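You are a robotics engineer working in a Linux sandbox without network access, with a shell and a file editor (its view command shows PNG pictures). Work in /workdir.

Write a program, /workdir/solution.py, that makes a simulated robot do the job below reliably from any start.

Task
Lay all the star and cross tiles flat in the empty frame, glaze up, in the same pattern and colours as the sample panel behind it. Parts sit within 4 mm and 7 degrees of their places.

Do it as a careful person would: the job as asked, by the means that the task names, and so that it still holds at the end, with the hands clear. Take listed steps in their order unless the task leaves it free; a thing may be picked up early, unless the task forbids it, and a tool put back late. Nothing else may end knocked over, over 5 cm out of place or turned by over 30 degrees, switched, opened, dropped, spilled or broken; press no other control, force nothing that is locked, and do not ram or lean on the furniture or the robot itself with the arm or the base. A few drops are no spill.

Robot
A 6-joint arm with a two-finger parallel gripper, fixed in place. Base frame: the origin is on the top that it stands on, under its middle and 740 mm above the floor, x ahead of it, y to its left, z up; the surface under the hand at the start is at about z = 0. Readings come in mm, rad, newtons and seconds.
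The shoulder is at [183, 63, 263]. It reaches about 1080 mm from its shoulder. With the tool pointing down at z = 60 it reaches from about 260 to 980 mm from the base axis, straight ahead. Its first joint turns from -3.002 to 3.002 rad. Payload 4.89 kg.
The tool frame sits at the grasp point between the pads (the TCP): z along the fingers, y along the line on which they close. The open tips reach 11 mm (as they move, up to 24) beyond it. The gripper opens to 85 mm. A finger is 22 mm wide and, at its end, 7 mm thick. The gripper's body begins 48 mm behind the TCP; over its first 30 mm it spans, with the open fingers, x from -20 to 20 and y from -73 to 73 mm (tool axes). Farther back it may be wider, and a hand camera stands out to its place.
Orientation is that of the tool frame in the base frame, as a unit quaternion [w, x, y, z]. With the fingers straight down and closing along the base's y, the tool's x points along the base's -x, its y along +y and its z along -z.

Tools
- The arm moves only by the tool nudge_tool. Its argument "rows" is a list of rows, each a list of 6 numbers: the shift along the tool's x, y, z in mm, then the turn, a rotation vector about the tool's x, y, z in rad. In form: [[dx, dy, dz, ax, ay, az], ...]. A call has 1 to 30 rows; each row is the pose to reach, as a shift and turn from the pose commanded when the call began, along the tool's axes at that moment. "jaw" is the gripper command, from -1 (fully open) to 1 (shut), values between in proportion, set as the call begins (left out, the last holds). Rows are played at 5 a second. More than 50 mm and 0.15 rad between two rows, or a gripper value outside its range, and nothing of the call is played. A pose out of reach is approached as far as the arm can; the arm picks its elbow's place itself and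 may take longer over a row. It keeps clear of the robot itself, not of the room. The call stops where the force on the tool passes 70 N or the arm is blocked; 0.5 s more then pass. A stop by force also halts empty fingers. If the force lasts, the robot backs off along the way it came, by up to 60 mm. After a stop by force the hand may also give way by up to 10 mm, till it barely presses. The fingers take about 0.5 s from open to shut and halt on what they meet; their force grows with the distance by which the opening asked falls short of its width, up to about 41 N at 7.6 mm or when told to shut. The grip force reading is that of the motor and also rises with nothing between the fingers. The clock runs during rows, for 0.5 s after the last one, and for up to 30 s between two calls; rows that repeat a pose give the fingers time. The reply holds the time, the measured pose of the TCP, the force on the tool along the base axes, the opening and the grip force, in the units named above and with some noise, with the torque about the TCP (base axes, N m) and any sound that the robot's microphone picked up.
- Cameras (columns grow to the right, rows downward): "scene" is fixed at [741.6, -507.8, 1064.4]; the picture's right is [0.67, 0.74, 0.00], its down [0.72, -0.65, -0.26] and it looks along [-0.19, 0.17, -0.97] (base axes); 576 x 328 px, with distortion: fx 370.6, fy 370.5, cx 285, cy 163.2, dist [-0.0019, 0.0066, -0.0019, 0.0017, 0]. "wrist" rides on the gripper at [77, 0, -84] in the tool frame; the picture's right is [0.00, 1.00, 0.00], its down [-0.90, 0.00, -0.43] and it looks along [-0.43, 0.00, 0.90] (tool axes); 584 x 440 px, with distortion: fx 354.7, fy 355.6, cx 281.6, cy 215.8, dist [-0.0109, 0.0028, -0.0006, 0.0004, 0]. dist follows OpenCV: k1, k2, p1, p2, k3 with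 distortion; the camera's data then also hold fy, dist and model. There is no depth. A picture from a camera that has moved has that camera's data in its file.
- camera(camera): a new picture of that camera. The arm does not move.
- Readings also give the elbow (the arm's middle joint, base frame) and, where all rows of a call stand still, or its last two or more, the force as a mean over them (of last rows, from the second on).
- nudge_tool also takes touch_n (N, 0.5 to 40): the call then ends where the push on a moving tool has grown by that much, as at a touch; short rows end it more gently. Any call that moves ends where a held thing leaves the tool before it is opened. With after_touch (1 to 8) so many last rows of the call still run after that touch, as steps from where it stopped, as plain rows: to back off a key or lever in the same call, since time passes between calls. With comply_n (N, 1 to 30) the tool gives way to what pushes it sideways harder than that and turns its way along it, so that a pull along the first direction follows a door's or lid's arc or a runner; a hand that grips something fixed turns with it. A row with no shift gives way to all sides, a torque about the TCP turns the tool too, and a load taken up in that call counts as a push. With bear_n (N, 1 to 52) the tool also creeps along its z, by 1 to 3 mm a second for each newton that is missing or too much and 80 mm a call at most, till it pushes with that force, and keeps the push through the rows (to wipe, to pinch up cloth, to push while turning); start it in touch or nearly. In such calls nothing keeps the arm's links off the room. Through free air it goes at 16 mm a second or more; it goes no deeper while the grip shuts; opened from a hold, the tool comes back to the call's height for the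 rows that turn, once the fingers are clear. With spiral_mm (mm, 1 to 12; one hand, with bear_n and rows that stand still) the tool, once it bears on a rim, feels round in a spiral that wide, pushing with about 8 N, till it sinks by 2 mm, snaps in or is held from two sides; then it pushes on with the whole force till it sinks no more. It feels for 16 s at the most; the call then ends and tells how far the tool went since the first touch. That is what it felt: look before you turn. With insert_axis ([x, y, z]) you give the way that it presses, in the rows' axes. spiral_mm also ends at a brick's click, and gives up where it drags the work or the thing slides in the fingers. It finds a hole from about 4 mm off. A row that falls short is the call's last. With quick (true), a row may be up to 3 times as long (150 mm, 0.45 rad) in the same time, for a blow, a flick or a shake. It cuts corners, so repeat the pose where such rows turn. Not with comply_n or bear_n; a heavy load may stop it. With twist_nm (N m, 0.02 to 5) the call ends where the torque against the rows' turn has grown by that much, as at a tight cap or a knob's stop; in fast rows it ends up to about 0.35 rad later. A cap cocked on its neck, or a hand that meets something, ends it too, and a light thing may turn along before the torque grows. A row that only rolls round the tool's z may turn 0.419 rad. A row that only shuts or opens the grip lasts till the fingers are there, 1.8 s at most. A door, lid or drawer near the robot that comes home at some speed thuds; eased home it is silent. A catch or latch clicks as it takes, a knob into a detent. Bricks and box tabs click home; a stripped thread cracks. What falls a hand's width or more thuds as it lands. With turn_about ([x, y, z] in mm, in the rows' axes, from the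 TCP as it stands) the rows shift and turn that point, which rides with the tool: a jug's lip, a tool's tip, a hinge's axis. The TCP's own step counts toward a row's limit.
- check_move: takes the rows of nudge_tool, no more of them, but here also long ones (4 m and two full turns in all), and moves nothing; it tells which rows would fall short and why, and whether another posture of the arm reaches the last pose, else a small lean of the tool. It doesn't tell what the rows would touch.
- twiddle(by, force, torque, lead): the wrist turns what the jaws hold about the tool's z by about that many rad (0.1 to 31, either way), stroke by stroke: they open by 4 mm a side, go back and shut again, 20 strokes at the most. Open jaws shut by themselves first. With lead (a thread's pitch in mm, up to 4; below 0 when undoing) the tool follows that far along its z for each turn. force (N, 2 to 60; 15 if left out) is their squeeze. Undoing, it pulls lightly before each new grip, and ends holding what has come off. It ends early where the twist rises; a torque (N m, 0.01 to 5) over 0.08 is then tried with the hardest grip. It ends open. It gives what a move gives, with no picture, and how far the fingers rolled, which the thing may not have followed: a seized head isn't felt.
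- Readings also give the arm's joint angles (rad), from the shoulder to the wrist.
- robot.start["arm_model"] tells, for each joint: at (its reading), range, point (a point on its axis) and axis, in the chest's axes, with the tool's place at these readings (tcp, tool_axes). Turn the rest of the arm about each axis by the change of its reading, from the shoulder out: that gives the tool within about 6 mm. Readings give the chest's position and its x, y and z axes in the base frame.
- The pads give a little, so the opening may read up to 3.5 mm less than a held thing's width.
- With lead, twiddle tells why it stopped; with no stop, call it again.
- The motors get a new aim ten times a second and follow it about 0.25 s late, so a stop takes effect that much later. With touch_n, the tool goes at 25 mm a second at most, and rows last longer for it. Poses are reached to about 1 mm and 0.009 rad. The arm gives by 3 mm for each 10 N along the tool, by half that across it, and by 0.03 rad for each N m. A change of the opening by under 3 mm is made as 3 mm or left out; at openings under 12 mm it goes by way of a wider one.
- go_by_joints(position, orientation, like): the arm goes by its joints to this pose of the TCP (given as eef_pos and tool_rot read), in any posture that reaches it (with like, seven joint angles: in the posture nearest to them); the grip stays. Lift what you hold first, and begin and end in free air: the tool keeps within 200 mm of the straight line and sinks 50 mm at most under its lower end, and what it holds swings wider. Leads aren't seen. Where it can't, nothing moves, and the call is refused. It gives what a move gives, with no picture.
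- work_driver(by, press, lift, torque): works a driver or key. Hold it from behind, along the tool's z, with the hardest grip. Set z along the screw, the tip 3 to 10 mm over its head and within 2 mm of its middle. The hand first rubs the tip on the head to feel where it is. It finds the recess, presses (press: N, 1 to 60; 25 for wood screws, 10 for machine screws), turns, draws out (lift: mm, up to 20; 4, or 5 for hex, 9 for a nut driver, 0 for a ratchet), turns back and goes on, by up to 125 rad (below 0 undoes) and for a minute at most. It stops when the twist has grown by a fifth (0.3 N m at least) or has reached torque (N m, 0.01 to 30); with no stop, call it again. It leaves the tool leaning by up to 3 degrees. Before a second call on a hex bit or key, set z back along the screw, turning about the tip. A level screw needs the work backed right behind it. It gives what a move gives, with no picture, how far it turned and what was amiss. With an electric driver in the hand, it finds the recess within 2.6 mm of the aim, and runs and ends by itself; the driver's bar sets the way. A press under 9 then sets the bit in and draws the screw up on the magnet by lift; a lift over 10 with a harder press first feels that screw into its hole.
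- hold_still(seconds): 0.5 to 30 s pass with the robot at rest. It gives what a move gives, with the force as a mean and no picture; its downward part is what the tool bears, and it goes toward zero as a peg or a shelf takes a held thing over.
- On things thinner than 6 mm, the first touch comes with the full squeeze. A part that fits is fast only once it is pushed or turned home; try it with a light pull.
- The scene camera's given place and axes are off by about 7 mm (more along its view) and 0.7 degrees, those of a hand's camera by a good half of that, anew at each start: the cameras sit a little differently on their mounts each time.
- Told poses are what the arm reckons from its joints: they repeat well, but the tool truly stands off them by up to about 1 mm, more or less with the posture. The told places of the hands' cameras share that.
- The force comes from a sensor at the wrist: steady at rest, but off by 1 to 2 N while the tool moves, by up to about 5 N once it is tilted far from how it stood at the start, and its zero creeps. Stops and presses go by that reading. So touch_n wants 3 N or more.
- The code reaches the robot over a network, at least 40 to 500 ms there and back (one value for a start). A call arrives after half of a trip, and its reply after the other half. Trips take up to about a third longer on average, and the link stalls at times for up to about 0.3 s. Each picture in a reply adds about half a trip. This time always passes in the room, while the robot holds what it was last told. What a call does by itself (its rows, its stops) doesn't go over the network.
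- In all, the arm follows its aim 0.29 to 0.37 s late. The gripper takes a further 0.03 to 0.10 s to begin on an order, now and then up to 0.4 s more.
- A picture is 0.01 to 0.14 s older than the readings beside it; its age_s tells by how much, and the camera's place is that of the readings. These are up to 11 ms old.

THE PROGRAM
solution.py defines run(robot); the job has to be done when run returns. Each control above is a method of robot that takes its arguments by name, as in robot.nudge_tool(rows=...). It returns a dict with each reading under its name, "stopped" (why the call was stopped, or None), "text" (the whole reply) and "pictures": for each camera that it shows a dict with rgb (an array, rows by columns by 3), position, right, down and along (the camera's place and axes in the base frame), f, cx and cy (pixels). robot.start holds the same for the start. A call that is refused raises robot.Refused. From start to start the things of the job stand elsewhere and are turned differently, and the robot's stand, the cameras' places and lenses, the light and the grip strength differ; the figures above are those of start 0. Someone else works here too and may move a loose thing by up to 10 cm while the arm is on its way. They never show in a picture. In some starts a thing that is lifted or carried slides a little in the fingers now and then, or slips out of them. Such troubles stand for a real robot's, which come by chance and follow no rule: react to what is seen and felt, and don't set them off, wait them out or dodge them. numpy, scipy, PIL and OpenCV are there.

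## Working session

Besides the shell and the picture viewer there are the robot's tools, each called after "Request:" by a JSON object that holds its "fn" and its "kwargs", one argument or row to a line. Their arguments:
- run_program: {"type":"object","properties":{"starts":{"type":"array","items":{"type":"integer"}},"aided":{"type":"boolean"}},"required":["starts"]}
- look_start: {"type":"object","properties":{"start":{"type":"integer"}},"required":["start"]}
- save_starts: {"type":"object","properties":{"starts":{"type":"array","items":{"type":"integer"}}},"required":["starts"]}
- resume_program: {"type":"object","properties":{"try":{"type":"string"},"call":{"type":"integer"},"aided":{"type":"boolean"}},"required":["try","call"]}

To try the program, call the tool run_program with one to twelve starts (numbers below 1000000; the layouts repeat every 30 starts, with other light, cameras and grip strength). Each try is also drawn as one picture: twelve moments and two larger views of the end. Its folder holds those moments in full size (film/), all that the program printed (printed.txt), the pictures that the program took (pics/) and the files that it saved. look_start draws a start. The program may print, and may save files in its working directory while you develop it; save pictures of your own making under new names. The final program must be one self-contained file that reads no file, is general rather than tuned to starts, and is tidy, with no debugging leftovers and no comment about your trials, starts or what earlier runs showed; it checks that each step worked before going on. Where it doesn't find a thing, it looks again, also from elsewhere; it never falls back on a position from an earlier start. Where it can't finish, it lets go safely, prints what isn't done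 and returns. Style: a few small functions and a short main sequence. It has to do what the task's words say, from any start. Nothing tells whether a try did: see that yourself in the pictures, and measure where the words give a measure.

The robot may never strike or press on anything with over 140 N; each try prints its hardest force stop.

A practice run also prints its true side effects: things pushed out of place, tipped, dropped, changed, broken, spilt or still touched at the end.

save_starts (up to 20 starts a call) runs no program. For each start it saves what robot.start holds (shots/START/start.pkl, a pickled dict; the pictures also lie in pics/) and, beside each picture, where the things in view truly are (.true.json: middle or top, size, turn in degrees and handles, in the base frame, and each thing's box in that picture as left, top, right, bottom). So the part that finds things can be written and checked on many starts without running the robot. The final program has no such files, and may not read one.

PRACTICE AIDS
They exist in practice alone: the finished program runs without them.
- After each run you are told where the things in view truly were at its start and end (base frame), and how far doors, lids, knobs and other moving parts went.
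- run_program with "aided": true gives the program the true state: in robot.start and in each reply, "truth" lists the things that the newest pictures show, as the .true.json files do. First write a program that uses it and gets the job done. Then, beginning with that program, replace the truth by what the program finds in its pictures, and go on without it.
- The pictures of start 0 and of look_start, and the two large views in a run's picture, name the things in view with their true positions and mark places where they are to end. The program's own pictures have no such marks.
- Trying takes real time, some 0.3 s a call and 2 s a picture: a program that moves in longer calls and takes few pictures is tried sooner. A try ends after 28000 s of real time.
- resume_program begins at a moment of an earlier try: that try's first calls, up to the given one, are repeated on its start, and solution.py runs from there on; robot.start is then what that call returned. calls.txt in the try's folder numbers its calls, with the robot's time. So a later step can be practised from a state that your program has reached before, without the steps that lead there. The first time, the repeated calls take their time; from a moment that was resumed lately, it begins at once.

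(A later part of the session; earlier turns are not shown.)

```bash
cd /workdir; cat src/p4_job.py
```

```text
# ---------------------------------------------------------------- the table as last seen

def turns_of(tile):
    """The poses in which a tile looks the same."""
    count = SYMMETRY[tile.kind]
    return [tile.pose @ level(yaw=2 * np.pi * k / count) for k in range(count)]


def lies_flat(tile):
    return tile.pose[2, 2] > np.cos(0.01) and min(abs(tile.pose[2, 3] - z) for z in (THICK, LAID)) < 0.5


def overlap(a, b):
    """The share of tile a that lies over or under tile b."""
    edges = tile_edges(a.kind)
    inner = apply(a.pose, edges.points - 3 * edges.normals)[::3]
    return (distance_outside(outline_of(b)[:, :2], inner) < 0).mean() if spread(a.pose, b.pose) < 100 else 0.0


def same_spot(a, b):
    return norm((middle_of(a) - middle_of(b))[:2]) < 30


def height_over(a, b):
    return middle_of(a)[2] - middle_of(b)[2]


class Bench:
    """Where the frame and the tiles are, and which tile belongs where."""

    def __init__(self, frame):
        self.frame, self.sample, self.pattern, self.tiles = frame, None, [], []

    def place(self, index):
        kind, local = self.pattern[index]
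        return Tile(kind, raised(self.frame @ local, LAID))

    def in_frame(self, point, margin=0.0):
        return bool((abs(apply(inv(self.frame), point)[:2]) < OUTSIDE[2] + margin).all())

    def laid(self):
        return [t for t in self.tiles if self.in_frame(middle_of(t))]

    def laid_in_frame_axes(self):
        return [Tile(t.kind, inv(self.frame) @ t.pose) for t in self.laid()]

    def move_frame(self, frame):
        shift = frame @ inv(self.frame)
        self.tiles = [Tile(t.kind, shift @ t.pose) if self.in_frame(middle_of(t)) else t for t in self.tiles]
        self.frame = frame

    def offset(self, tile, index):
        """How far a tile is from a place of the pattern: (distance, angle)."""
        if tile.kind != self.pattern[index].kind:
            return np.inf, np.inf
        place = self.place(index)
        angle = min(norm(difference(T, tile.pose)[3:]) for T in turns_of(place))
        return norm(middle_of(tile) - middle_of(place)), angle

    def seated(self, share):
        """The tiles that lie within this share of the tolerance round a place, by place."""
        return {k: t for t in self.laid() for k in range(len(self.pattern))
                if (np.array(self.offset(t, k)) < share * np.array(TOLERANCE)).all()}

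    def done(self):
        """The tiles that are well seated and don't crowd a place that is still empty, by place."""
        seated = self.seated(0.75)
        holes = [outline_of(self.place(k)) for k in range(len(self.pattern)) if k not in seated]
        return {k: t for k, t in seated.items() if all(gap_between(outline_of(t), hole) > -0.4 for hole in holes)}

    def spare_tiles(self):
        done = self.done().values()
        return [t for t in self.tiles if not any(t is other for other in done)]

    def missing(self):
        return Counter(place.kind for place in self.pattern) - Counter(tile.kind for tile in self.tiles)

    def forget(self, tile):
        self.tiles = [t for t in self.tiles if t is not tile]

    def solids(self, near, but=None):
        """(outline, height) of what stands near a point."""
        (a, b), (c, d) = INSIDE[2], OUTSIDE[2]
        rails = [rectangle(c, (d - b) / 2) + [0, s * (b + d) / 2] for s in (-1, 1)]
        rails += [rectangle((c - a) / 2, d) + [s * (a + c) / 2, 0] for s in (-1, 1)]
        parts = [(INSIDE, FLOOR)] + [(rail, RIM) for rail in rails] if self.in_frame(near, 90) else []
        return ([(turned(part, heading(self.frame)) + self.frame[:2, 3], z) for part, z in parts]
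                + [footprint(t) for t in self.tiles if t is not but and norm((middle_of(t) - near)[:2]) < 125])

    def snug(self, index):
        """A place of the pattern, shifted a little where that keeps it clear of its neighbours."""
        place = self.place(index)
        outline = outline_of(place)
        others = [other for other, top in self.solids(middle_of(place)) if top > FLOOR and gap_between(other, outline) < 4]

        def merit(shift):
            return min([1.3] + [gap_between(other, outline + shift) for other in others]) - 0.2 * norm(shift)

        steps = np.linspace(-1.6, 1.6, 9)
        return Tile(place.kind, pose(max(((x, y, 0) for x in steps for y in steps), key=merit)) @ place.pose)

    def refine(self, views, tile, reaches=(5, 3, 2, 1, 1)):
        """Fits a tile to the views, as lying flat on table or bed unless it clearly doesn't."""
        free, quality = fit_tile(views, tile, FREE, reaches)
        fits, eye, seen = [(quality - 0.12, free, quality)], views[0].eye, middle_of(free)
        for height in (THICK, LAID):
            middle = eye + (seen - eye) * (height - eye[2]) / (seen[2] - eye[2])
            if self.in_frame(middle, -15) if height == LAID else not self.in_frame(middle):
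                T = level(*middle, heading(free.pose)) @ level(*-OUTLINE[tile.kind].mean(0))
                flat, quality = fit_tile(views, Tile(tile.kind, T), FLAT, (2, 1, 1))
                fits.append((quality, flat, quality))
        return max(fits, key=lambda option: option[0])[1:]

    def shown(self, view, tile):
        """Whether a view would show a tile well enough to judge it."""
        distance = norm(view.eye - middle_of(tile))
        covered = any(height_over(t, tile) > 4 and overlap(tile, t) > 0.1 for t in self.tiles)
        return (distance < 480 and view.eye[2] > 0.6 * distance and in_full_view(view, tile, 0.85)
                and not covered and not fallen(tile))

    def recheck(self, views):
        """Follows the known tiles and forgets those that are gone; True if any was.

        A single view from afar only tells whether a tile is still there.
        """
        kept = []
        for tile in self.tiles:
            showing, quality = [view for view in views if self.shown(view, tile)], 1.0
            if len(showing) == 1 and norm(showing[0].eye - middle_of(tile)) > 240:
                seen, quality = fit_tile(showing, tile, FLAT, (4, 2, 1, 1))
                showing = showing if quality < 0.6 or spread(seen.pose, tile.pose) > 3.5 else []
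            if showing:
                tile, quality = self.refine(showing, tile, (4, 2, 1, 1))
            kept += [tile] * int(quality > 0.55)
        gone, self.tiles = len(kept) < len(self.tiles), kept
        return gone

    def unexplained(self, view, bodies):
        """A view with the known tiles and the sample painted over; with bodies, also their sides and all wood."""
        rest = deepcopy(view)
        rest.erase([apply(self.sample, lifted(OUTSIDE))])
        for tile in self.tiles:
            if not self.shown(view, tile) or fit_tile([view], tile, FLAT, (3, 1))[1] > 0.85:
                rest.erase(faces_of(tile) if bodies else [outline_of(tile)])
        if bodies:
            wood = browns(cv2.blur(view.rgb, (3, 3)))[0]
            rest.erase([apply(beneath(self.sample), lifted(FOOT, z)) for z in (0, 14, 28)])
            rest.erase([apply(self.frame, lifted(OUTSIDE, z)) for z in (0, RIM / 2, RIM)], wood)
        return rest

    def discover(self, view, centre, half):
        """Looks in a view for the tiles that are missing; from close by, also for fallen ones."""
        if not self.missing():
            return
        kinds, close = list(self.missing()), norm(view.eye - centre) < 320
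        rest, bare = self.unexplained(view, False), self.unexplained(view, True)
        down = [t for t in spot_fallen(bare, centre, half, kinds) if likeness(bare, t) > 0.7] if close else []
        fits = [self.refine([rest], rough) for height in (THICK, LAID + THICK / 2)
                for rough in spot_tiles(rest, centre, half, height, kinds, 0.3 if close else 0.5)]
        fits.sort(key=lambda f: -f[1] ** 2 * len(tile_edges(f[0].kind).points) ** 0.3 * (1 + 0.2 * lies_flat(f[0])))
        for tile, _ in fits:
            if self.plausible(rest, tile) and (lies_flat(tile) or not any(same_spot(tile, t) for t in down)):
                rest.erase([outline_of(tile)])
                down = [t for t in down if not same_spot(tile, t)]
                if in_full_view(view, tile) and self.missing()[tile.kind]:
                    self.tiles.append(tile)
        for tile in down:
            if in_full_view(view, tile) and self.missing()[tile.kind]:
                self.tiles.append(tile)

    def plausible(self, view, tile):
        """Whether a view bears a tile out, at a place where one can lie."""
        middle = middle_of(tile)
        return (fit_tile([view], tile, FLAT / 10, (1,))[1] > (0.7 if lies_flat(tile) else 0.62)
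                and (lies_flat(tile) or (THICK - 3 < middle[2] < LAID + 30 and norm(view.eye - middle) < 320))
                and (tile.kind not in STARS or glaze_of(view, tile.pose) == tile.kind) and not fallen(tile)
                and not any(abs(height_over(tile, t)) < 4 and overlap(tile, t) > 0.2 for t in self.tiles))

    def track_frame(self, view):
        """Follows the frame; False where the view doesn't show it as expected."""
        frame, quality = fit_frame(view, self.frame, self.laid_in_frame_axes(), FLAT / 10, (4, 2, 1, 1))
        if quality > 0.6:
            self.move_frame(frame)
        return quality > 0.6


# ---------------------------------------------------------------- taking stock

def glimpse_frame(arm):
    """Rough poses of the frame from either camera, turning the hand on the spot for further looks."""
    pictures = list(arm.robot.start["pictures"].values())
    for roll in (None, -1.5, 0.0, 1.5, 2.8, -2.8):
        if roll is not None:
            goal = raised(arm.tool, max(0, 330 - arm.tool[2, 3])) @ level(yaw=roll - roll_of(arm.tool[None])[0])
            arm.travel(goal, 330)
            pictures = [arm.robot.camera(camera=name)["pictures"][name] for name in ("scene", "wrist")]
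        score, frame = max((spot_frame(View(picture)) for picture in pictures), key=lambda match: match[0])
        if score > 0.55:
            yield frame


def sample_guesses(frame):
    """The sample leans behind one of the frame's long sides."""
    return [frame @ level(yaw=yaw) @ pose((0, 310, 130), (62 * DEG, 0, 0)) for yaw in (0, np.pi)]


# Views of the frame: the hand's turn, the distance, the lean of the line of sight, and its offset to the side.
ALL_ROUND = [(2.2, 350, 0.1, 80), (0.8, 230, 0.5, 0), (-0.8, 340, 0.0, -80), (-2.2, 210, 0.4, 0)]


def find_frame(arm):
    """Finds the frame and, from views all round it, how the wrist camera sits on its mount."""
    for frame in glimpse_frame(arm):
        arm.panels, arm.hub = sample_guesses(frame), frame[:3, 3]
        outward, way = np.arctan2(frame[1, 3], frame[0, 3]) - 0.25, -np.sign(roll_of(arm.tool[None])[0] + 1e-9)
        views = []
        for turn, distance, lean, aside in ALL_ROUND:
            facing = level(*frame[:3, 3], outward + way * turn)
            view = arm.aim(apply(facing, (0, aside, 0)), distance, facing[:3, :3] @ (lean, 0, -1),
                           heading(facing) + np.array([-0.3, 0, 0.3]))
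            if view is not None and not views:
                score, nearer = spot_frame(view, frame[:3, 3], 350)
                frame = nearer if score > 0.55 else frame
            views += [view] * (view is not None)
        if len(views) >= 3:
            mount, frame, quality = calibrate(views, frame)
            if quality > 0.85:
                arm.mount = mount
                return frame
    raise Stuck("the empty frame wasn't found")


def keep_frame(arm, bench, view):
    """True if the frame is where it was.  Where a view doesn't show that, looks for it from higher up."""
    if bench.track_frame(view):
        return True
    for distance, lean in ((400, 0), (360, 0.4), (360, -0.4)):
        view = arm.aim(bench.frame[:3, 3], distance, bench.frame[:3, :3] @ (lean, 0, -1))
        for rough in (bench.frame, spot_frame(view, bench.frame[:3, 3], 350, False)[1]) if view else ():
            rough = rough @ level(yaw=np.pi * (rough[:3, 0] @ bench.frame[:3, 0] < 0))
            frame, quality = fit_frame(view, rough, bench.laid_in_frame_axes(), FLAT, (8, 4, 2, 1, 1))
            if quality > 0.7:
                moved = norm(difference(bench.frame, frame) * [1, 1, 1, 150, 150, 150])
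                bench.move_frame(frame)
                return moved < 1.5
    raise Stuck("the frame is no longer to be seen")


def read_sample(arm, bench):
    """Finds the sample panel and takes the pattern from it."""
    guesses = sample_guesses(bench.frame)
    scene = View(arm.robot.start["pictures"]["scene"])
    guesses.sort(key=lambda guess: -np.ptp(scene.plan(guess, 100, 5)[0], axis=2).mean())
    for distance, aside in ((340, 0), (400, 0.3), (400, -0.3)):
        for guess in guesses:
            view = arm.aim(guess[:3, 3], distance, guess[:3, :3] @ [aside, -0.2, -1],
                           heading(guess) + np.array([60, 75, 90, 105, 120]) * DEG)
            panel = view and spot_panel(view, guess)
            if panel is None:
                continue
            colours = [glaze_of(view, panel @ place) for place in STAR_PLACES]
            if None not in colours:
                if (panel[:3, 3] - bench.frame[:3, 3]) @ bench.frame[:3, 1] < 0:
                    bench.frame = bench.frame @ level(yaw=np.pi)
                arm.panels, bench.sample = [panel], panel
                bench.pattern = CROSS_PLACES + [Tile(*star) for star in zip(colours, STAR_PLACES)]
                return
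    raise Stuck("the sample panel wasn't found")


def observe(arm, bench, view, centre, half):
    """Brings the record up to date with a view; False where that had to be broken off."""
    if view is None or (bench.in_frame(centre) and not keep_frame(arm, bench, view)):
        return False
    bench.discover(view, centre, half)
    if bench.recheck([view]):
        bench.discover(view, centre, half)
    return True


# Points of the table round the frame, in its axes, the likeliest first.
ROUND = [(300, 190), (300, -90), (0, 170), (-290, 160), (-290, -90), (0, -230), (280, -260),
         (450, 50), (280, 330), (-280, 320), (-420, 30), (-250, -260)]


def survey(arm, bench):
    """Looks round the table, then closely where the scene camera hints at a tile, in the frame and all round,
    till every tile of the pattern has been seen."""
    points = list(apply(bench.frame, lifted([(-70, 0), (70, 0)] + ROUND, THICK)))
    for point in points[2:]:
        if bench.missing():
            observe(arm, bench, arm.aim(point, 360), point, 300)
    for point in hints(arm, bench) + points:
        look_for(arm, bench, point)


def hints(arm, bench):
    """Points where the scene camera shows something like a missing tile."""
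    if not bench.missing():
        return []
    scene = View(arm.robot.camera(camera="scene")["pictures"]["scene"])
    scene.erase([apply(bench.sample, lifted(OUTSIDE))])
    points = [middle_of(t) for t in spot_tiles(scene, bench.frame[:3, 3], 560, THICK, list(bench.missing()), 0.5)]
< truncated lines 304-380 >
..., (grip.width, opening), others)
                    if gap > 1.5:
                        tight = 1.5 * max(5 - gap, 0) + (play < 10)
                        plans.append(Plan(cost + tight, tool, grip.width, opening, laying < 15))
    return sorted(plans, key=lambda plan: plan.cost)


def look_closely(arm, bench, tile, place):
    """The tile as seen from just above, and from a second side unless it lies flat; None if it is gone."""
    point = middle_of(tile)
    hovers = [raised(plan.tool, HOVER) for plan in plan_grips(arm, bench, tile, place)[:4]]
    view = arm.look() if any(arm.travel(hover) for hover in hovers) else arm.aim(point, 220)
    if not observe(arm, bench, view, point, 150):
        return None
    alike = [t for t in bench.spare_tiles() if t.kind == tile.kind and spread(t.pose, tile.pose) < 25 and not fallen(t)]
    tile = min(alike, key=lambda t: spread(t.pose, tile.pose), default=None)
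    if tile is None or lies_flat(tile):
        return tile
    across = (view.eye - point) * [1, 1, 0]
    other = arm.aim(middle_of(tile), 220, 0.45 * across / max(norm(across), 1) - [0, 0, 1])
    bench.forget(tile)
    tile, quality = bench.refine([v for v in (view, other) if v], tile, (8, 5, 3, 2, 1, 1))
    bench.tiles += [tile] * int(quality > 0.55)
    return tile if quality > 0.55 else None


def grasp(arm, plans, tries):
    """Shuts the fingers on a tile, by another plan after each failed try.  Returns the plan, or None."""
    for plan in (plans[2 * tries:] + plans[:2 * tries])[:12]:
        above, off = raised(plan.tool, 20), difference(arm.tool, plan.tool)
        if (norm(off[3:]) > 0.3 or spread(arm.tool, above) > 30) and not arm.travel(raised(plan.tool, HOVER)):
            continue
        if not arm.can_reach(above, plan.tool):
            continue
        arm.follow(path(arm.tool, above, 15) + [above] * 2, plan.opening)
        if arm.settle(above, 1.2) and arm.lower(plan.tool, 0.9):
            arm.grip()
            if -4.5 < arm.opening - plan.width < (3 if plan.direct else 9):
                return plan
        arm.rise(HOVER, plan.opening)
        break
    return None


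def pick(arm, bench, tile, place, tries):
    """Picks a tile up.  Returns (plan, tile in the tool's axes), or None."""
    tile = look_closely(arm, bench, tile, place)
    plan = tile and grasp(arm, plan_grips(arm, bench, tile, place), tries)
    if plan is None:
        return None
    bench.forget(tile)
    return plan, Tile(tile.kind, inv(arm.tool) @ tile.pose)


def feel_held(arm, view, held):
    """The held tile's pose in the tool's axes as far as a view shows it, or None if it has slid away."""
    expected = Tile(held.kind, arm.tool @ held.pose)
    if view.shows(posed_edges(expected).points).sum() < 12:
        return held
    fits = [(*fit_tile([view], expected, sigmas, reaches), doubt) for sigmas, doubt in ((FLAT, 0), (FREE, 0.06))
            for reaches in ((3, 2, 1, 1), (9, 6, 4, 2, 1, 1))]
    tile, quality, _ = max(fits, key=lambda option: option[1] - option[2])
    return Tile(held.kind, inv(arm.tool) @ tile.pose) if quality > 0.6 else None


def best_landing(arm, bench, held, targets, extra=0.0):
    """Of these poses for the held tile, the best to let go at: (the pose, the tool's pose), or None."""
    tools = np.array([T @ inv(held.pose) for T in targets])
    costs = extra + room_cost(arm, tools, 25) + 0.5 * abs(roll_of(tools) - roll_of(arm.tool[None]))
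    options = []
    for k in [k for k in np.argsort(costs) if costs[k] < np.inf][:8]:
        lift = max(1.0, finger_lift(tools[k], (arm.opening, arm.opening + 8), bench.solids(targets[k][:3, 3])))
        options.append((costs[k] + lift, targets[k], raised(tools[k], lift)))
    return min(options, key=lambda option: option[0])[1:] if options else None


def carry(arm, bench, held, target):
    """Carries the held tile to just above a pose; False where that failed."""
    top = max([LAID] + [footprint(tile)[1] for tile in bench.tiles])
    above = raised(target, top + 10 - body_of(Tile(held.kind, target))[:, 2].min()) @ inv(held.pose)
    return arm.travel(above, above[2, 3] + 40 * max(slope(target), slope(arm.tool @ held.pose))) and arm.holds()


def let_go(arm, bench, held):
    bench.tiles.append(Tile(held.kind, arm.tool @ held.pose))
    arm.rise(30, arm.opening + 8)


def lay(arm, bench, held, index):
    """Lays the held tile in its place.  Returns the tile as it is held where that can't be done."""
    for _ in range(4):
        landing = best_landing(arm, bench, held, turns_of(bench.place(index))) if arm.holds() else None
        if landing is None or not carry(arm, bench, held, landing[0]):
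            break
        view = arm.look()
        seen = feel_held(arm, view, held)
        if seen is None:
            break
        held = seen
        outline = outline_of(Tile(held.kind, arm.tool @ held.pose))
        view.hide(np.vstack([outline + [0, 0, 1], outline - [0, 0, THICK]]))
        if not keep_frame(arm, bench, view):
            continue
        landing = best_landing(arm, bench, held, turns_of(bench.snug(index)))
        if landing is None or slope(landing[1]) > 15 * DEG or not carry(arm, bench, held, landing[0]):
            break
        target, tool = landing
        if arm.settle(raised(tool, LAID + THICK + 4 - (tool @ held.pose)[2, 3]), 0.9):
            arm.lower(tool, 0.6)
        if arm.holds() and arm.tool[2, 3] - tool[2, 3] < 3:
            let_go(arm, bench, Tile(held.kind, inv(arm.tool) @ target))
            return None
        arm.rise(20)
    return held


def spot_cost(arm, bench, spot, here):
    """Grows as a spot of the table leaves less room for a tile and an upright hand, or is no short way off."""
    point = spot[:3, 3]
    gap = min([distance_outside(outline, [point])[0] for outline, _ in bench.solids(point)] + [70])
    if gap < TIP + 7:
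        return np.inf
    hands = [raised(spot, 30) @ hand_pose(yaw) for yaw in np.arange(0, 360, 45) * DEG]
    return (70 - gap) / 3 + 2 * np.median(room_cost(arm, hands, HOVER)) + abs(spread(spot, here) - 80) / 100


def set_aside(arm, bench, held, rests):
    """Puts the held tile down on a free spot of the table round the frame, resting in one of these ways."""
    here = arm.tool @ held.pose
    spots = [bench.frame @ level(x, y) for x in range(-330, 331, 30) for y in range(-230, 171, 30)]
    spots = sorted(((spot_cost(arm, bench, T, here), T) for T in spots), key=lambda spot: spot[0])[:40]
    costs, targets = zip(*((cost, T @ level(yaw=yaw) @ rest)
                           for (cost, T), yaw, rest in product(spots, np.arange(0, 360, 30) * DEG, rests)))
    landing = best_landing(arm, bench, held, targets, np.array(costs))
    if landing is not None and carry(arm, bench, held, landing[0]):
        arm.lower(landing[1], 1.5)
        if arm.holds():
            let_go(arm, bench, held)
    elif arm.holds():
        raise Stuck("there is no way to put a tile down")


# ---------------------------------------------------------------- righting a fallen tile

def measure_fallen(arm, bench, tile):
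    """A fallen tile as seen from two sides, or None if it isn't there."""
    point, across = body_of(tile).mean(0), tile.pose[:3, 2 if slope(tile.pose) > 0.8 else 0]
    views = [arm.aim(point, 210, lean * across - [0, 0, 1]) for lean in (0.4, -0.4)]
    views = [bench.unexplained(view, True) for view in views if view is not None]
    roughs = [t for view in views for t in spot_fallen(view, point, 70, [tile.kind]) if same_spot(t, tile)]
    tile, quality = max((fit_fallen(views, t) for t in roughs), key=lambda option: option[1], default=(None, 0))
    return tile if quality > 0.68 and fallen(tile) and -8 < body_of(tile)[:, 2].min() < LAID + 8 else None


def topple(arm, bench, tile, tries):
    """Pushes a standing tile over onto its back with the shut fingers, rising as it tips."""
    outline, away = outline_of(tile), np.arctan2(-tile.pose[1, 2], -tile.pose[0, 2])
    top = outline[:, 2].max()
    face = level(*outline[outline[:, 2] > top - 12, :2].mean(0), top - 10, away)
    solids, options = bench.solids(face[:3, 3]), []
    for quarter, tilt in product(range(4), [0, *TILTS]):
        hand = hand_pose(quarter * np.pi / 2, tilt) @ level(z=-tip_reach(0))
        start, end = face @ level(-21, 0, -3) @ hand, face @ level(21, 0, 6) @ hand
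        tight = max(4 - min(finger_gap(T, [0], solids) for T in (start, end)), 0)
        options.append((room_cost(arm, [start, end], HOVER).max() + 8 * abs(tilt) + 3 * tight, start, end))
    options = sorted((option for option in options if option[0] < np.inf), key=lambda option: option[0])
    for _, start, end in (options[tries:] + options[:tries])[:6]:
        if arm.travel(raised(start, HOVER), 100) and arm.can_reach(start, end):
            arm.grip()
            if arm.lower(start, 1.5):
                arm.follow(path(arm.tool, end, 4), touch_n=5)
            arm.rise(HOVER)
            return


def stand_up(arm, bench, tile, tries):
    """Takes a tile that lies on its face with a slanted hand and sets it down on a side.

    Where there is no room for that, it only moves the tile to a better spot.
    """
    mirror = (0.5 ** 0.5, 0.5 ** 0.5, 0) if tile.kind == "corner" else (0, 1, 0)
    twin = Tile(tile.kind, tile.pose @ pose((0, 0, -THICK), np.pi * np.array(mirror)))
    sides = [T for side in SIDES[tile.kind] for T in turns_of(resting(tile.kind, 90, side))]

    def sides_for(plan):
        """Those that can go down with the pads level and the camera on top of the hand."""
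        rises = [(side @ inv(tile.pose) @ plan.tool)[2] for side in sides]
        return [side for side, (x, y, z, _) in zip(sides, rises) if x > 0 and abs(y) < 0.1 and z < -0.42]

    plans = plan_grips(arm, bench, twin, twin)
    plan = grasp(arm, [plan for plan in plans if sides_for(plan) and tries % 2 == 0] + plans, tries // 2)
    if plan is not None:
        held = Tile(tile.kind, inv(arm.tool) @ tile.pose)
        set_aside(arm, bench, held, sides_for(plan) or [resting(tile.kind, 180).pose])
        arm.rise(HOVER)


def turn_tile(arm, bench, tile, tries):
    """Brings a fallen tile a quarter turn nearer to lying glaze up, and looks what came of it."""
    missing, point = bench.missing(), middle_of(tile)
    bench.forget(tile)
    tile = measure_fallen(arm, bench, tile)
    if tile is not None:
        (topple if slope(tile.pose) > 0.8 else stand_up)(arm, bench, tile, tries)
        point = arm.tool[:3, 3]
    look_for(arm, bench, point, missing)


# ---------------------------------------------------------------- the job

def next_move(bench, tried):
    """(tile, place, tries so far) to go on with: fallen tiles, strays in the frame, crosses, and last stars."""
    moves, done = [], bench.done()
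    for tile in bench.spare_tiles():
        tries = sum(t.kind == tile.kind and spread(t.pose, tile.pose) < 10 and fallen(t) == fallen(tile) for t in tried)
        stray = bench.in_frame(middle_of(tile), 10)
        for index in range(len(bench.pattern)) if tries < 5 else ():
            place = bench.place(index)
            if place.kind == tile.kind and index not in done:
                taken = any(t is not tile and overlap(place, t) > 0.1 for t in bench.tiles)
                distance = norm(middle_of(tile) - middle_of(place))
                rank = (tries // 3, not fallen(tile), taken, not stray, -round(middle_of(tile)[2] / 5) * stray,
                        tile.kind in STARS, tries // 2, round(spread(tile.pose, bench.frame)),
                        distance if stray else -distance)
                moves.append((rank, tile, index, tries))
    return min(moves, key=lambda move: move[0])[1:] if moves else None


def look_at_place(arm, bench, index):
    """Backs off from a place and checks the tiles there."""
    point = middle_of(bench.place(index))
    above = level(*(point - 15 * arm.tool[:3, 0] - arm.tool[:3, 3])[:2], 85 - arm.tool[2, 3]) @ arm.tool
    observe(arm, bench, arm.look() if arm.travel(above) else arm.aim(point, 220), point, 150)


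def move_tile(arm, bench, tile, index, tries):
    """One try at bringing a tile to its place, a look at what came of it, and a search if the tile was lost."""
    missing, point = bench.missing(), middle_of(tile)
    picked = pick(arm, bench, tile, bench.place(index), tries)
    if picked is not None:
        plan, held = picked
        held = lay(arm, bench, held, index) if plan.direct else held
        if arm.holds():
            set_aside(arm, bench, held, [resting(held.kind).pose])
        point = arm.tool[:3, 3]
        if plan.direct and bench.missing() == missing:
            look_at_place(arm, bench, index)
            point = arm.tool[:3, 3]
    look_for(arm, bench, point, missing)


def inspect(arm, bench):
    """Measures the tiles in the frame from two sides."""
    for _ in range(3):
        point = raised(bench.frame, LAID)[:3, 3]
        views = [arm.aim(point, 270, bench.frame[:3, :3] @ (lean, 0, -1)) for lean in (0.3, -0.3)]
        views = [view for view in views if view is not None]
        if views and keep_frame(arm, bench, views[-1]):
            bench.recheck(views)
            return
    raise Stuck("the frame can't be looked at")


def lay_panel(arm, bench):
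    """Brings tile after tile to its place, till a last look shows nothing more that can be done."""
    tried, sought, inspected = [], None, False
    while len(tried) < 70:
        if bench.missing() and bench.missing() != sought:
            survey(arm, bench)
            sought = bench.missing()
        move = next_move(bench, tried)
        if move is not None:
            tile, index, tries = move
            tried.append(tile)
            if fallen(tile):
                turn_tile(arm, bench, tile, tries)
            else:
                move_tile(arm, bench, tile, index, tries)
            inspected = False
        elif not inspected:
            inspect(arm, bench)
            sought, inspected = None, True
        else:
            return


def withdraw(arm):
    """Sets down whatever is still held and takes the hand clear."""
    if arm.holds():
        arm.follow(path(arm.tool, raised(arm.tool, 20 - arm.tool[2, 3]), 3), touch_n=4)
        arm.rise(30, arm.opening + 8)
    if arm.tool[2, 3] < 120:
        arm.rise(140 - arm.tool[2, 3])


def report(bench):
    if bench is None or not bench.pattern:
        print("Not done: no tile was laid.")
        return
    seated = bench.seated(1)
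    undone = [place.kind for k, place in enumerate(bench.pattern) if k not in seated]
    print("Not done: tiles not in place: " + ", ".join(undone) if undone else "All tiles lie in the frame as in the sample.")


def run(robot):
    arm, bench = Arm(robot), None
    try:
        bench = Bench(find_frame(arm))
        read_sample(arm, bench)
        lay_panel(arm, bench)
    except (Stuck, robot.Refused) as reason:
        print("Stopped:", reason)
    withdraw(arm)
    report(bench)
```

```bash
cd /workdir; sed -n 296,385p src/p4_job.py
```

```text
def hints(arm, bench):
    """Points where the scene camera shows something like a missing tile."""
    if not bench.missing():
        return []
    scene = View(arm.robot.camera(camera="scene")["pictures"]["scene"])
    scene.erase([apply(bench.sample, lifted(OUTSIDE))])
    points = [middle_of(t) for t in spot_tiles(scene, bench.frame[:3, 3], 560, THICK, list(bench.missing()), 0.5)]
    return [p for p in points if all(norm((middle_of(t) - p)[:2]) > 45 for t in bench.tiles)][:4]


def look_for(arm, bench, point, but=Counter()):
    """Looks from close by and from several sides round a point for the missing tiles, but for some."""
    point = np.array([*point[:2], THICK])
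    for distance, lean in ((260, (0, 0)), (220, (0.3, 0.2)), (220, (-0.3, 0.2)), (240, (0, -0.4))):
        if bench.missing() - but:
            observe(arm, bench, arm.aim(point, distance, (*lean, -1)), point, 220)


# ---------------------------------------------------------------- gripping

# In the tile's axes: where the pads meet it, the way the camera looks, the width between the pads,
# how far the tips go below the glaze, and how much less this grip is liked than the best.
Grip = namedtuple("Grip", "x y yaw width depth cost")
GRIPS = {
    "cross": [Grip(0, 0, 45, 52.3, 9, 0), Grip(24.5, 0, 0, 21.4, 9, 2), Grip(24.5, 0, 180, 21.4, 9, 4)],
    "edge": [Grip(0, 24.5, 90, 21.4, 9, 0), Grip(0, 24.5, -90, 21.4, 9, 2),
             Grip(0, 19.8, 0, 37.6, 6, 4), Grip(0, 19.8, 180, 37.6, 6, 4)],
    "corner": [Grip(24.5, 5.85, 0, 9.7, 6, 0), Grip(5.85, 24.5, 90, 9.7, 6, 0),
               Grip(24.5, 5.85, 180, 9.7, 6, 8), Grip(5.85, 24.5, -90, 9.7, 6, 8)],
    **{kind: [Grip(0, 0, 0, 77.2, 6, 0), Grip(0, 0, 22.5, 68.2, 6, 7)] for kind in STARS}}
TILTS = np.array([10, 20, 30, 38, 45, -10, -18, -26, -33]) * DEG    # for where an upright hand won't do
SHALLOW, DEEP = 3.5, 11.5
Plan = namedtuple("Plan", "cost tool width opening direct")
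HOVER = 50.0    # how far above its grip the hand looks at a tile


def finger_gap(tool, openings, solids):
    """The least sideways gap between the fingers and whatever reaches up to them."""
    points = apply(tool, np.vstack([finger_points(opening) for opening in openings]))
    low = [(outline, points[points[:, 2] < top + 1]) for outline, top in solids]
    return min([distance_outside(outline, p).min() for outline, p in low if len(p)] + [20 * (points[:, 2].min() > 1)])


def finger_lift(tool, openings, solids):
    """How far the tool must stay above a pose for the fingers to clear what is under them."""
    points = apply(tool, np.vstack([finger_points(opening) for opening in openings]))
    heights = [(points[distance_outside(outline, points) < 1.5, 2], top) for outline, top in solids]
    return max([top + 1.3 - z.min() for z, top in heights if len(z)] + [1.3 - points[:, 2].min(), 0])


@lru_cache(None)
def grip_pose(kind, grip, tilt, depth):
    """The tool's pose on a tile, in the tile's axes; depth is that of the pads' lowest corners.

    Slanted fingers are moved along the pads till they clear the rest of the tile.
    """
    for shift in (0, 2, -2, 4, -4, 6, -6, 8, -8):
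        tips = level(grip.x, grip.y, 11 * abs(np.sin(tilt)) - depth, grip.yaw * DEG) @ level(shift) @ hand_pose(0, tilt)
        tool = tips @ level(z=-tip_reach(grip.width))
        if finger_gap(raised(tool, THICK), [grip.width + 12], [(OUTLINE[kind], THICK)]) > 2.5:
            break
    return tool


def room_cost(arm, tools, above):
    """Grows as the arm's room shrinks at tool poses and above them; infinite where there is too little."""
    room = np.minimum(clearance(tools, arm.panels), clearance([raised(T, above) for T in tools], arm.panels))
    return np.where(room > 10, np.maximum(35 - room, 0) / 5, np.inf)


def plan_grips(arm, bench, tile, place):
    """The ways to pick a tile up, best first; a direct one also allows laying it in its place."""
    others, plans = bench.solids(middle_of(tile), tile), []
    for grip in GRIPS[tile.kind]:
        for tilt, depth in [(0, grip.depth), (0, SHALLOW)] + [(tilt, DEEP) for tilt in TILTS]:
            hold = grip_pose(tile.kind, grip, tilt, depth)
            tools = np.array([T @ hold for T in turns_of(tile)])
            laying = room_cost(arm, [T @ hold for T in turns_of(place)], 25).min() if tilt == 0 else np.inf
            costs = grip.cost + room_cost(arm, tools, HOVER) + min(laying, 15) + 6 * abs(tilt) + 8 * (depth == SHALLOW)
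            costs += 0.5 * abs(roll_of(tools) - roll_of(arm.tool[None]))
            for tool, cost in zip(tools, costs):
                for play in (12, 7) if cost < np.inf else ():
                    opening = min(grip.width + play, OPEN)
                    gap = finger_gap(tool, (grip.width, opening), others)
                    if gap > 1.5:
                        tight = 1.5 * max(5 - gap, 0) + (play < 10)
                        plans.append(Plan(cost + tight, tool, grip.width, opening, laying < 15))
    return sorted(plans, key=lambda plan: plan.cost)
```

```bash
cd /workdir; cat src/dev_fall.py; cat src/dev_tail.py; cat src/dev_drop.py; cat my/replay.py; cat my/t35.py; cat my/t36.py; cat my/odd.sh
```

```text
# ======== development only: stands tiles up and lays them on their faces, to practise the righting
def _upset(arm, bench, tile, side, over):
    tile = look_closely(arm, bench, tile, tile)
    if tile is None: return
    sides = [T for s in ([side] if side is not None else SIDES[tile.kind]) for T in turns_of(resting(tile.kind, 90, s))]
    def sides_for(plan):
        rises = [(s @ inv(tile.pose) @ plan.tool)[2] for s in sides]
        return [s for s, (x, y, z, _) in zip(sides, rises) if x > 0 and abs(y) < 0.1 and z < -0.42]
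    plan = grasp(arm, [p for p in plan_grips(arm, bench, tile, tile) if sides_for(p)], 0)
    if plan is None: return _log("no upset grasp", _d(tile))
    bench.forget(tile)
    set_aside(arm, bench, Tile(tile.kind, inv(arm.tool) @ tile.pose), sides_for(plan)); arm.rise(HOVER)
    up = bench.tiles.pop()
    if over:
        mirror = (0.5 ** 0.5, 0.5 ** 0.5, 0) if tile.kind == "corner" else (0, 1, 0)
        topple(arm, bench, Tile(up.kind, up.pose @ pose((0, 0, -THICK), np.pi * np.array(mirror))), 0)
    _log("UPSET", _d(up), "over" if over else "")
    look_for(arm, bench, middle_of(up))

def _run(robot):
    arm = Arm(robot); bench = Bench(find_frame(arm)); read_sample(arm, bench); survey(arm, bench)
    for kind, over in _CASES:
        tile = min((t for t in bench.tiles if t.kind == kind and lies_flat(t)), key=lambda t: abs(norm(t.pose[:2, 3]) - 600))
        _upset(arm, bench, tile, None, over)
        for n in range(5):
            down = [t for t in bench.tiles if fallen(t)]
            if not down: break
            turn_tile(arm, bench, down[0], n // 2)
        _log("RESULT", kind, over, dict(bench.missing()), [_d(t) for t in bench.tiles if not lies_flat(t)])
        if bench.missing(): survey(arm, bench)
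    withdraw(arm)


# ======== development only
import pickle as _pk, time as _tm, traceback as _tb, builtins as _bi
np.set_printoptions(suppress=True, precision=1, linewidth=200)
_S = {"n": 0, "t": 0, "arm": None, "bench": None}
def _d(t):
    if t is None: return "None"
    if fallen(t): return f"{t.kind}@@{body_of(t).mean(0)} low{body_of(t)[:,2].min():.1f} tip{np.arccos(np.clip(t.pose[2,2],-1,1))/DEG:.0f} down{np.arctan2(-t.pose[2,1],-t.pose[2,0])/DEG:.0f} n{np.arctan2(t.pose[1,2],t.pose[0,2])/DEG:.0f}"
    return f"{t.kind}@{t.pose[:3,3]} y{heading(t.pose)/DEG:.1f} s{slope(t.pose)/DEG:.1f}"
def _log(*a): print(f"[{_S['n']} {_S['t']:.0f}s]", *a)
class _Rec:
    def __init__(s, r): s.r, s.start, s.Refused, s.calls = r, r.start, r.Refused, []
    def __getattr__(s, name):
        def f(**k):
            out = getattr(s.r, name)(**k); _S["n"] += 1; _S["t"] = out.get("time_s", _S["t"])
            s.calls.append((name, k, {a: b for a, b in out.items() if a != "truth"}))
            if out.get("stopped"): _log("STOP", out["stopped"][:110], out["eef_pos"], out["ft_force"], out["opening"])
            for line in out["text"].split("\n"):
                if any(w in line for w in ("sound", "leant", "out of reach", "fell short", "fall short", "heard", "thud")): _log("TEXT", line[:200])
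            return out
        return f
def _wrap(name, show):
    g = globals(); f = g[name]
    def w(*a, **k):
        r = f(*a, **k)
        try: show(r, *a, **k)
        except Exception: _tb.print_exc()
        return r
    g[name] = w
def _state(b, only=None):
    out = []
    for k in range(len(b.pattern)):
        c = sorted(b.tiles, key=lambda t: b.offset(t, k)[0])[:1]
        if c and b.offset(c[0], k)[0] < 15: d, a = b.offset(c[0], k); out += [f"{k}:{d:.1f}/{a/DEG:.1f}" + ("" if lies_flat(c[0]) else "!")] * int(only in (None, k) or d > 2)
    return " ".join(out)
_wrap("calibrate", lambda r, *a: _log("calib", difference(np.eye(4), r[0]) * [1, 1, 1, 1e3, 1e3, 1e3], r[1][:3, 3], round(heading(r[1]) / DEG, 2), round(r[2], 2), len(a[0])))
_wrap("read_sample", lambda r, arm, b: _log("sample", difference(b.frame, arm.panels[0]) * [1, 1, 1, 57.3, 57.3, 57.3], [p.kind for p in b.pattern[12:]]))
_wrap("survey", lambda r, arm, b: _log("survey", len(b.tiles), dict(b.missing())))
_look_for = look_for
def look_for(arm, b, p, but=Counter()):
    was = dict(b.missing() - but); _look_for(arm, b, p, but)
    if was: _log("LOOK_FOR", p, was, "->", dict(b.missing()), [_d(t) for t in b.spare_tiles() if norm((t.pose[:3, 3] - p)[:2]) < 150])
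_keep = keep_frame
def keep_frame(arm, b, v):
    n = _S["n"]; r = _keep(arm, b, v)
    if _S["n"] > n: _log("FRAME REFOUND", r, b.frame[:3, 3], round(heading(b.frame) / DEG, 2))
    return r
_wrap("hints", lambda r, arm, b: r and _log("HINTS", r))
_wrap("look_closely", lambda r, arm, b, t, p: (r is not None and lies_flat(r) and spread(r.pose, t.pose) < 3) or _log("CLOSE", _d(t), "->", _d(r)))
_wrap("pick", lambda r, arm, b, t, p, n: _log("pick", _d(t), "FAILED" if r is None else f"cost {r[0].cost:.1f} w {r[0].width} got {arm.opening} tilt {slope(r[0].tool)/DEG:.0f} direct {r[0].direct}"))
_wrap("feel_held", lambda r, arm, v, h: _log("  held", "NONE" if r is None else difference(h.pose, r.pose) * [1, 1, 1, 57.3, 57.3, 57.3], arm.opening))
_wrap("lay", lambda r, arm, b, h, i: r is None or _log("  LAY FAILED", i, arm.opening))
_wrap("set_aside", lambda r, arm, b, h, rests: _log("  set aside", _d(b.tiles[-1])))
_wrap("fit_fallen", lambda r, v, t: _log("    fit", _d(r[0]), round(float(r[1]), 2)))
_wrap("measure_fallen", lambda r, arm, b, t: _log("FALLEN", _d(t), "->", _d(r)))
_wrap("move_tile", lambda r, arm, b, t, i, n: _log("  ->", i, "OPEN" if i not in b.done() else "ok", _state(b, i)))
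_wrap("inspect", lambda r, arm, b: _log("inspect", len(b.done()), _state(b)))
def _strip(x):
    if isinstance(x, dict): return {k: None if k == "rgb" else _strip(v) for k, v in x.items() if k != "truth"}
    if isinstance(x, (list, tuple)): return [_strip(v) for v in x]
    return x
_run = run
def run(robot):
    rec = _Rec(robot); t0 = _tm.time()
    try: _run(rec)
    finally:
        _log("real", round(_tm.time() - t0), "cpu", round(_tm.process_time()))
        if type(robot).__name__ != "Fake": _pk.dump(_strip((robot.start, rec.calls)), open("rec.pkl", "wb"))

# ======== development only: lets some tiles go off target, to practise the recovery
_lay0, _dropped = lay, set()
def lay(arm, bench, held, index):
    rng = np.random.default_rng([_SEED, index, int(abs(bench.sample[0, 3]) // 20)])
    if index in _dropped or rng.random() > 0.55: return _lay0(arm, bench, held, index)
    _dropped.add(index)
    landing = best_landing(arm, bench, held, turns_of(bench.place(index)))
    r, a = rng.choice([6, 12, 20, 30, 45, 70]), rng.uniform(0, 6.28)
    if landing is None or not carry(arm, bench, held, level(r * np.cos(a), r * np.sin(a)) @ landing[0] @ level(yaw=rng.uniform(-.3, .3) * r / 40)):
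        return _lay0(arm, bench, held, index)
    _log("DROP", index, r, _d(Tile(held.kind, arm.tool @ held.pose)))
    arm.follow([arm.tool] * 4, arm.opening + 8)
    return held
"""Replays a recorded run offline."""
import pickle,sys,types,glob,cv2,numpy as np
class Refused(Exception): pass
class End(BaseException): pass
def record(d):
    start,calls=pickle.load(open(d+'/rec.pkl','rb'))
    files=sorted(glob.glob(d+'/pics/*.png'),key=lambda f:(int(f.split('/')[-1].split('_')[0]),f))
    rd=lambda f:cv2.imread(f)[:,:,::-1].copy()
    for f in files[:2]: start['pictures'][f.split('_')[-1][:-4]]['rgb']=rd(f)
    it=iter(files[2:])
    for name,k,out in calls:
        for p in (out.get('pictures') or {}).values():
            f=next(it,None)
            if f: p['rgb']=rd(f); p['file']=f
    def arr(p):
        for k in ('position','right','down','along','dist'): p[k]=np.array(p[k],float)
    for p in start['pictures'].values(): arr(p)
    for c in calls:
        for p in (c[2].get('pictures') or {}).values(): arr(p)
    return start,calls
class Fake:
    Refused=Refused
    def __init__(s,d,upto=None):
        s.start,s.calls=record(d); s.i=0; s.upto=upto or len(s.calls)
    def __getattr__(s,name):
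        def f(**k):
            if s.i>=s.upto or s.calls[s.i][0]!=name: raise End(s.i)
            s.i+=1; return s.calls[s.i-1][2]
        return f
def load(src):
    m=types.ModuleType('sol'); exec(compile(open(src).read(),src,'exec'),m.__dict__); return m
def state(d,upto,src=None,quiet=True):
    """(module, locals) at the moment the program asks for call upto+1"""
    m=load(src or d+'/solution.py')
    if quiet: m._log=lambda *a:None
    fake=Fake(d,upto)
    try: m.run(fake)
    except End as e:
        tb=e.__traceback__; L={'calls':fake.calls,'at':e.args[0]}
        while tb:
            L.update(tb.tb_frame.f_locals); tb=tb.tb_next
        return m,L
    return m,None
def view_at(m,arm,calls,c):
    p=calls[c-1][2]['pictures']['wrist']; tool=m.told_pose(p)@m.inv(arm.camera)
    op=[k[2]['opening'] for k in calls[:c] if 'opening' in k[2]][-1]
    return m.View(p,arm.mount,[m.apply(tool,b) for b in m.hand_bodies(op)])
def draw(v,pts=(),z=1.5,gamma=.75):
    im=cv2.resize(v.picture['rgb'][:,:,::-1],None,fx=z,fy=z,interpolation=cv2.INTER_CUBIC); im=np.uint8(255*(im/255.)**gamma)
    for P,col in pts:
        for px in (v.project(P) if P.shape[1]==3 else P): cv2.circle(im,tuple(np.int32(np.clip((px*z+(z-1)/2),-1e4,1e4)*16)),18,col,-1,shift=4)
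    cs,_=cv2.findContours(cv2.resize(v.clear,None,fx=z,fy=z,interpolation=cv2.INTER_NEAREST),cv2.RETR_LIST,cv2.CHAIN_APPROX_NONE); cv2.drawContours(im,cs,-1,(255,0,255),1)
    return im
import sys,numpy as np,cv2,time
sys.path.insert(0,'my'); import replay
np.set_printoptions(suppress=True,precision=1,linewidth=220)
m0,L=replay.state('runs/015_start8',368); calls=L['calls']; arm=L['arm']
m=replay.load('my/cur.py')
def d(t): return f"{t.kind} mid{m.body_of(t).mean(0)} low {m.body_of(t)[:,2].min():.1f} n{t.pose[:3,2]*10} y{t.pose[:3,1]*10}"
V={}
for c in (169,171,173,175,177,179,181,183,244,248,359):
    v=V[c]=replay.view_at(m,arm,calls,c); t0=time.time()
    r=sorted(m.spot_fallen(v,np.array([760,300,14]),220,['edge']),key=lambda o:-o[0])
    print(c,round(time.time()-t0,2),[f"{s:.2f} {d(t)}" for s,t in r[:1]],[round(s,2) for s,t in r[1:]])
    if c==169: first=r[0][1]
for pair in ((169,171),(177,179),(171,248),(244,359)):
    t0=time.time(); s,t=m.fit_fallen([V[c] for c in pair],first); print(pair,round(time.time()-t0,2),round(s,2),d(t))
import sys,numpy as np,cv2
sys.path.insert(0,'my'); import replay
np.set_printoptions(suppress=True,precision=2,linewidth=220)
d='runs/016_start8'
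m,L=replay.state(d,20); arm=L['arm']; _,calls=replay.record(d)
ims=[]
for c,P in [(102,(652,-44,14)),(110,(652,-44,14)),(112,(652,-44,14)),(120,(652,-44,14)),(133,(594,8,14)),(135,(594,8,14)),(137,(594,8,14)),(173,(594,8,14)),(495,(160,386,14)),(497,(160,386,14)),(508,(242,375,14)),(510,(242,375,14))]:
    v=replay.view_at(m,arm,calls,c); P=np.array(P,float); u,w=v.project(P[None])[0].astype(int)
    s=int(55*355/m.norm(v.eye-P)); im=cv2.copyMakeBorder(v.picture['rgb'][:,:,::-1],300,300,300,300,0)[w+300-s:w+300+s,u+300-s:u+300+s]
    col=np.median(v.rgb[w-3:w+4,u-3:u+4].reshape(-1,3),0); print(c,col,round(col[2]/col[0],2),round((col[1]-col[2])/(col[0]-col[2]),2))
    im=cv2.resize(im,(300,300),interpolation=cv2.INTER_CUBIC); cv2.putText(im,str(c),(5,20),0,.6,(0,255,255),1); ims.append(im)
cv2.imwrite('my/o.png',np.vstack([np.hstack(ims[i:i+4]) for i in range(0,len(ims),4)]))
#!/bin/bash
for d in "$@"; do echo "== $d"; grep -E "FAILED|STOP|REFOUND|CLOSE|LOOK_FOR|HINTS|TEXT|NONE|survey|Stopped|Not done|Trace|Error|calib|DROP" $d/printed.txt | sed 's/; the commanded pose.*\] \[/ [/; s/stopped in row/row/' | cut -c1-${W:-170}; done
```

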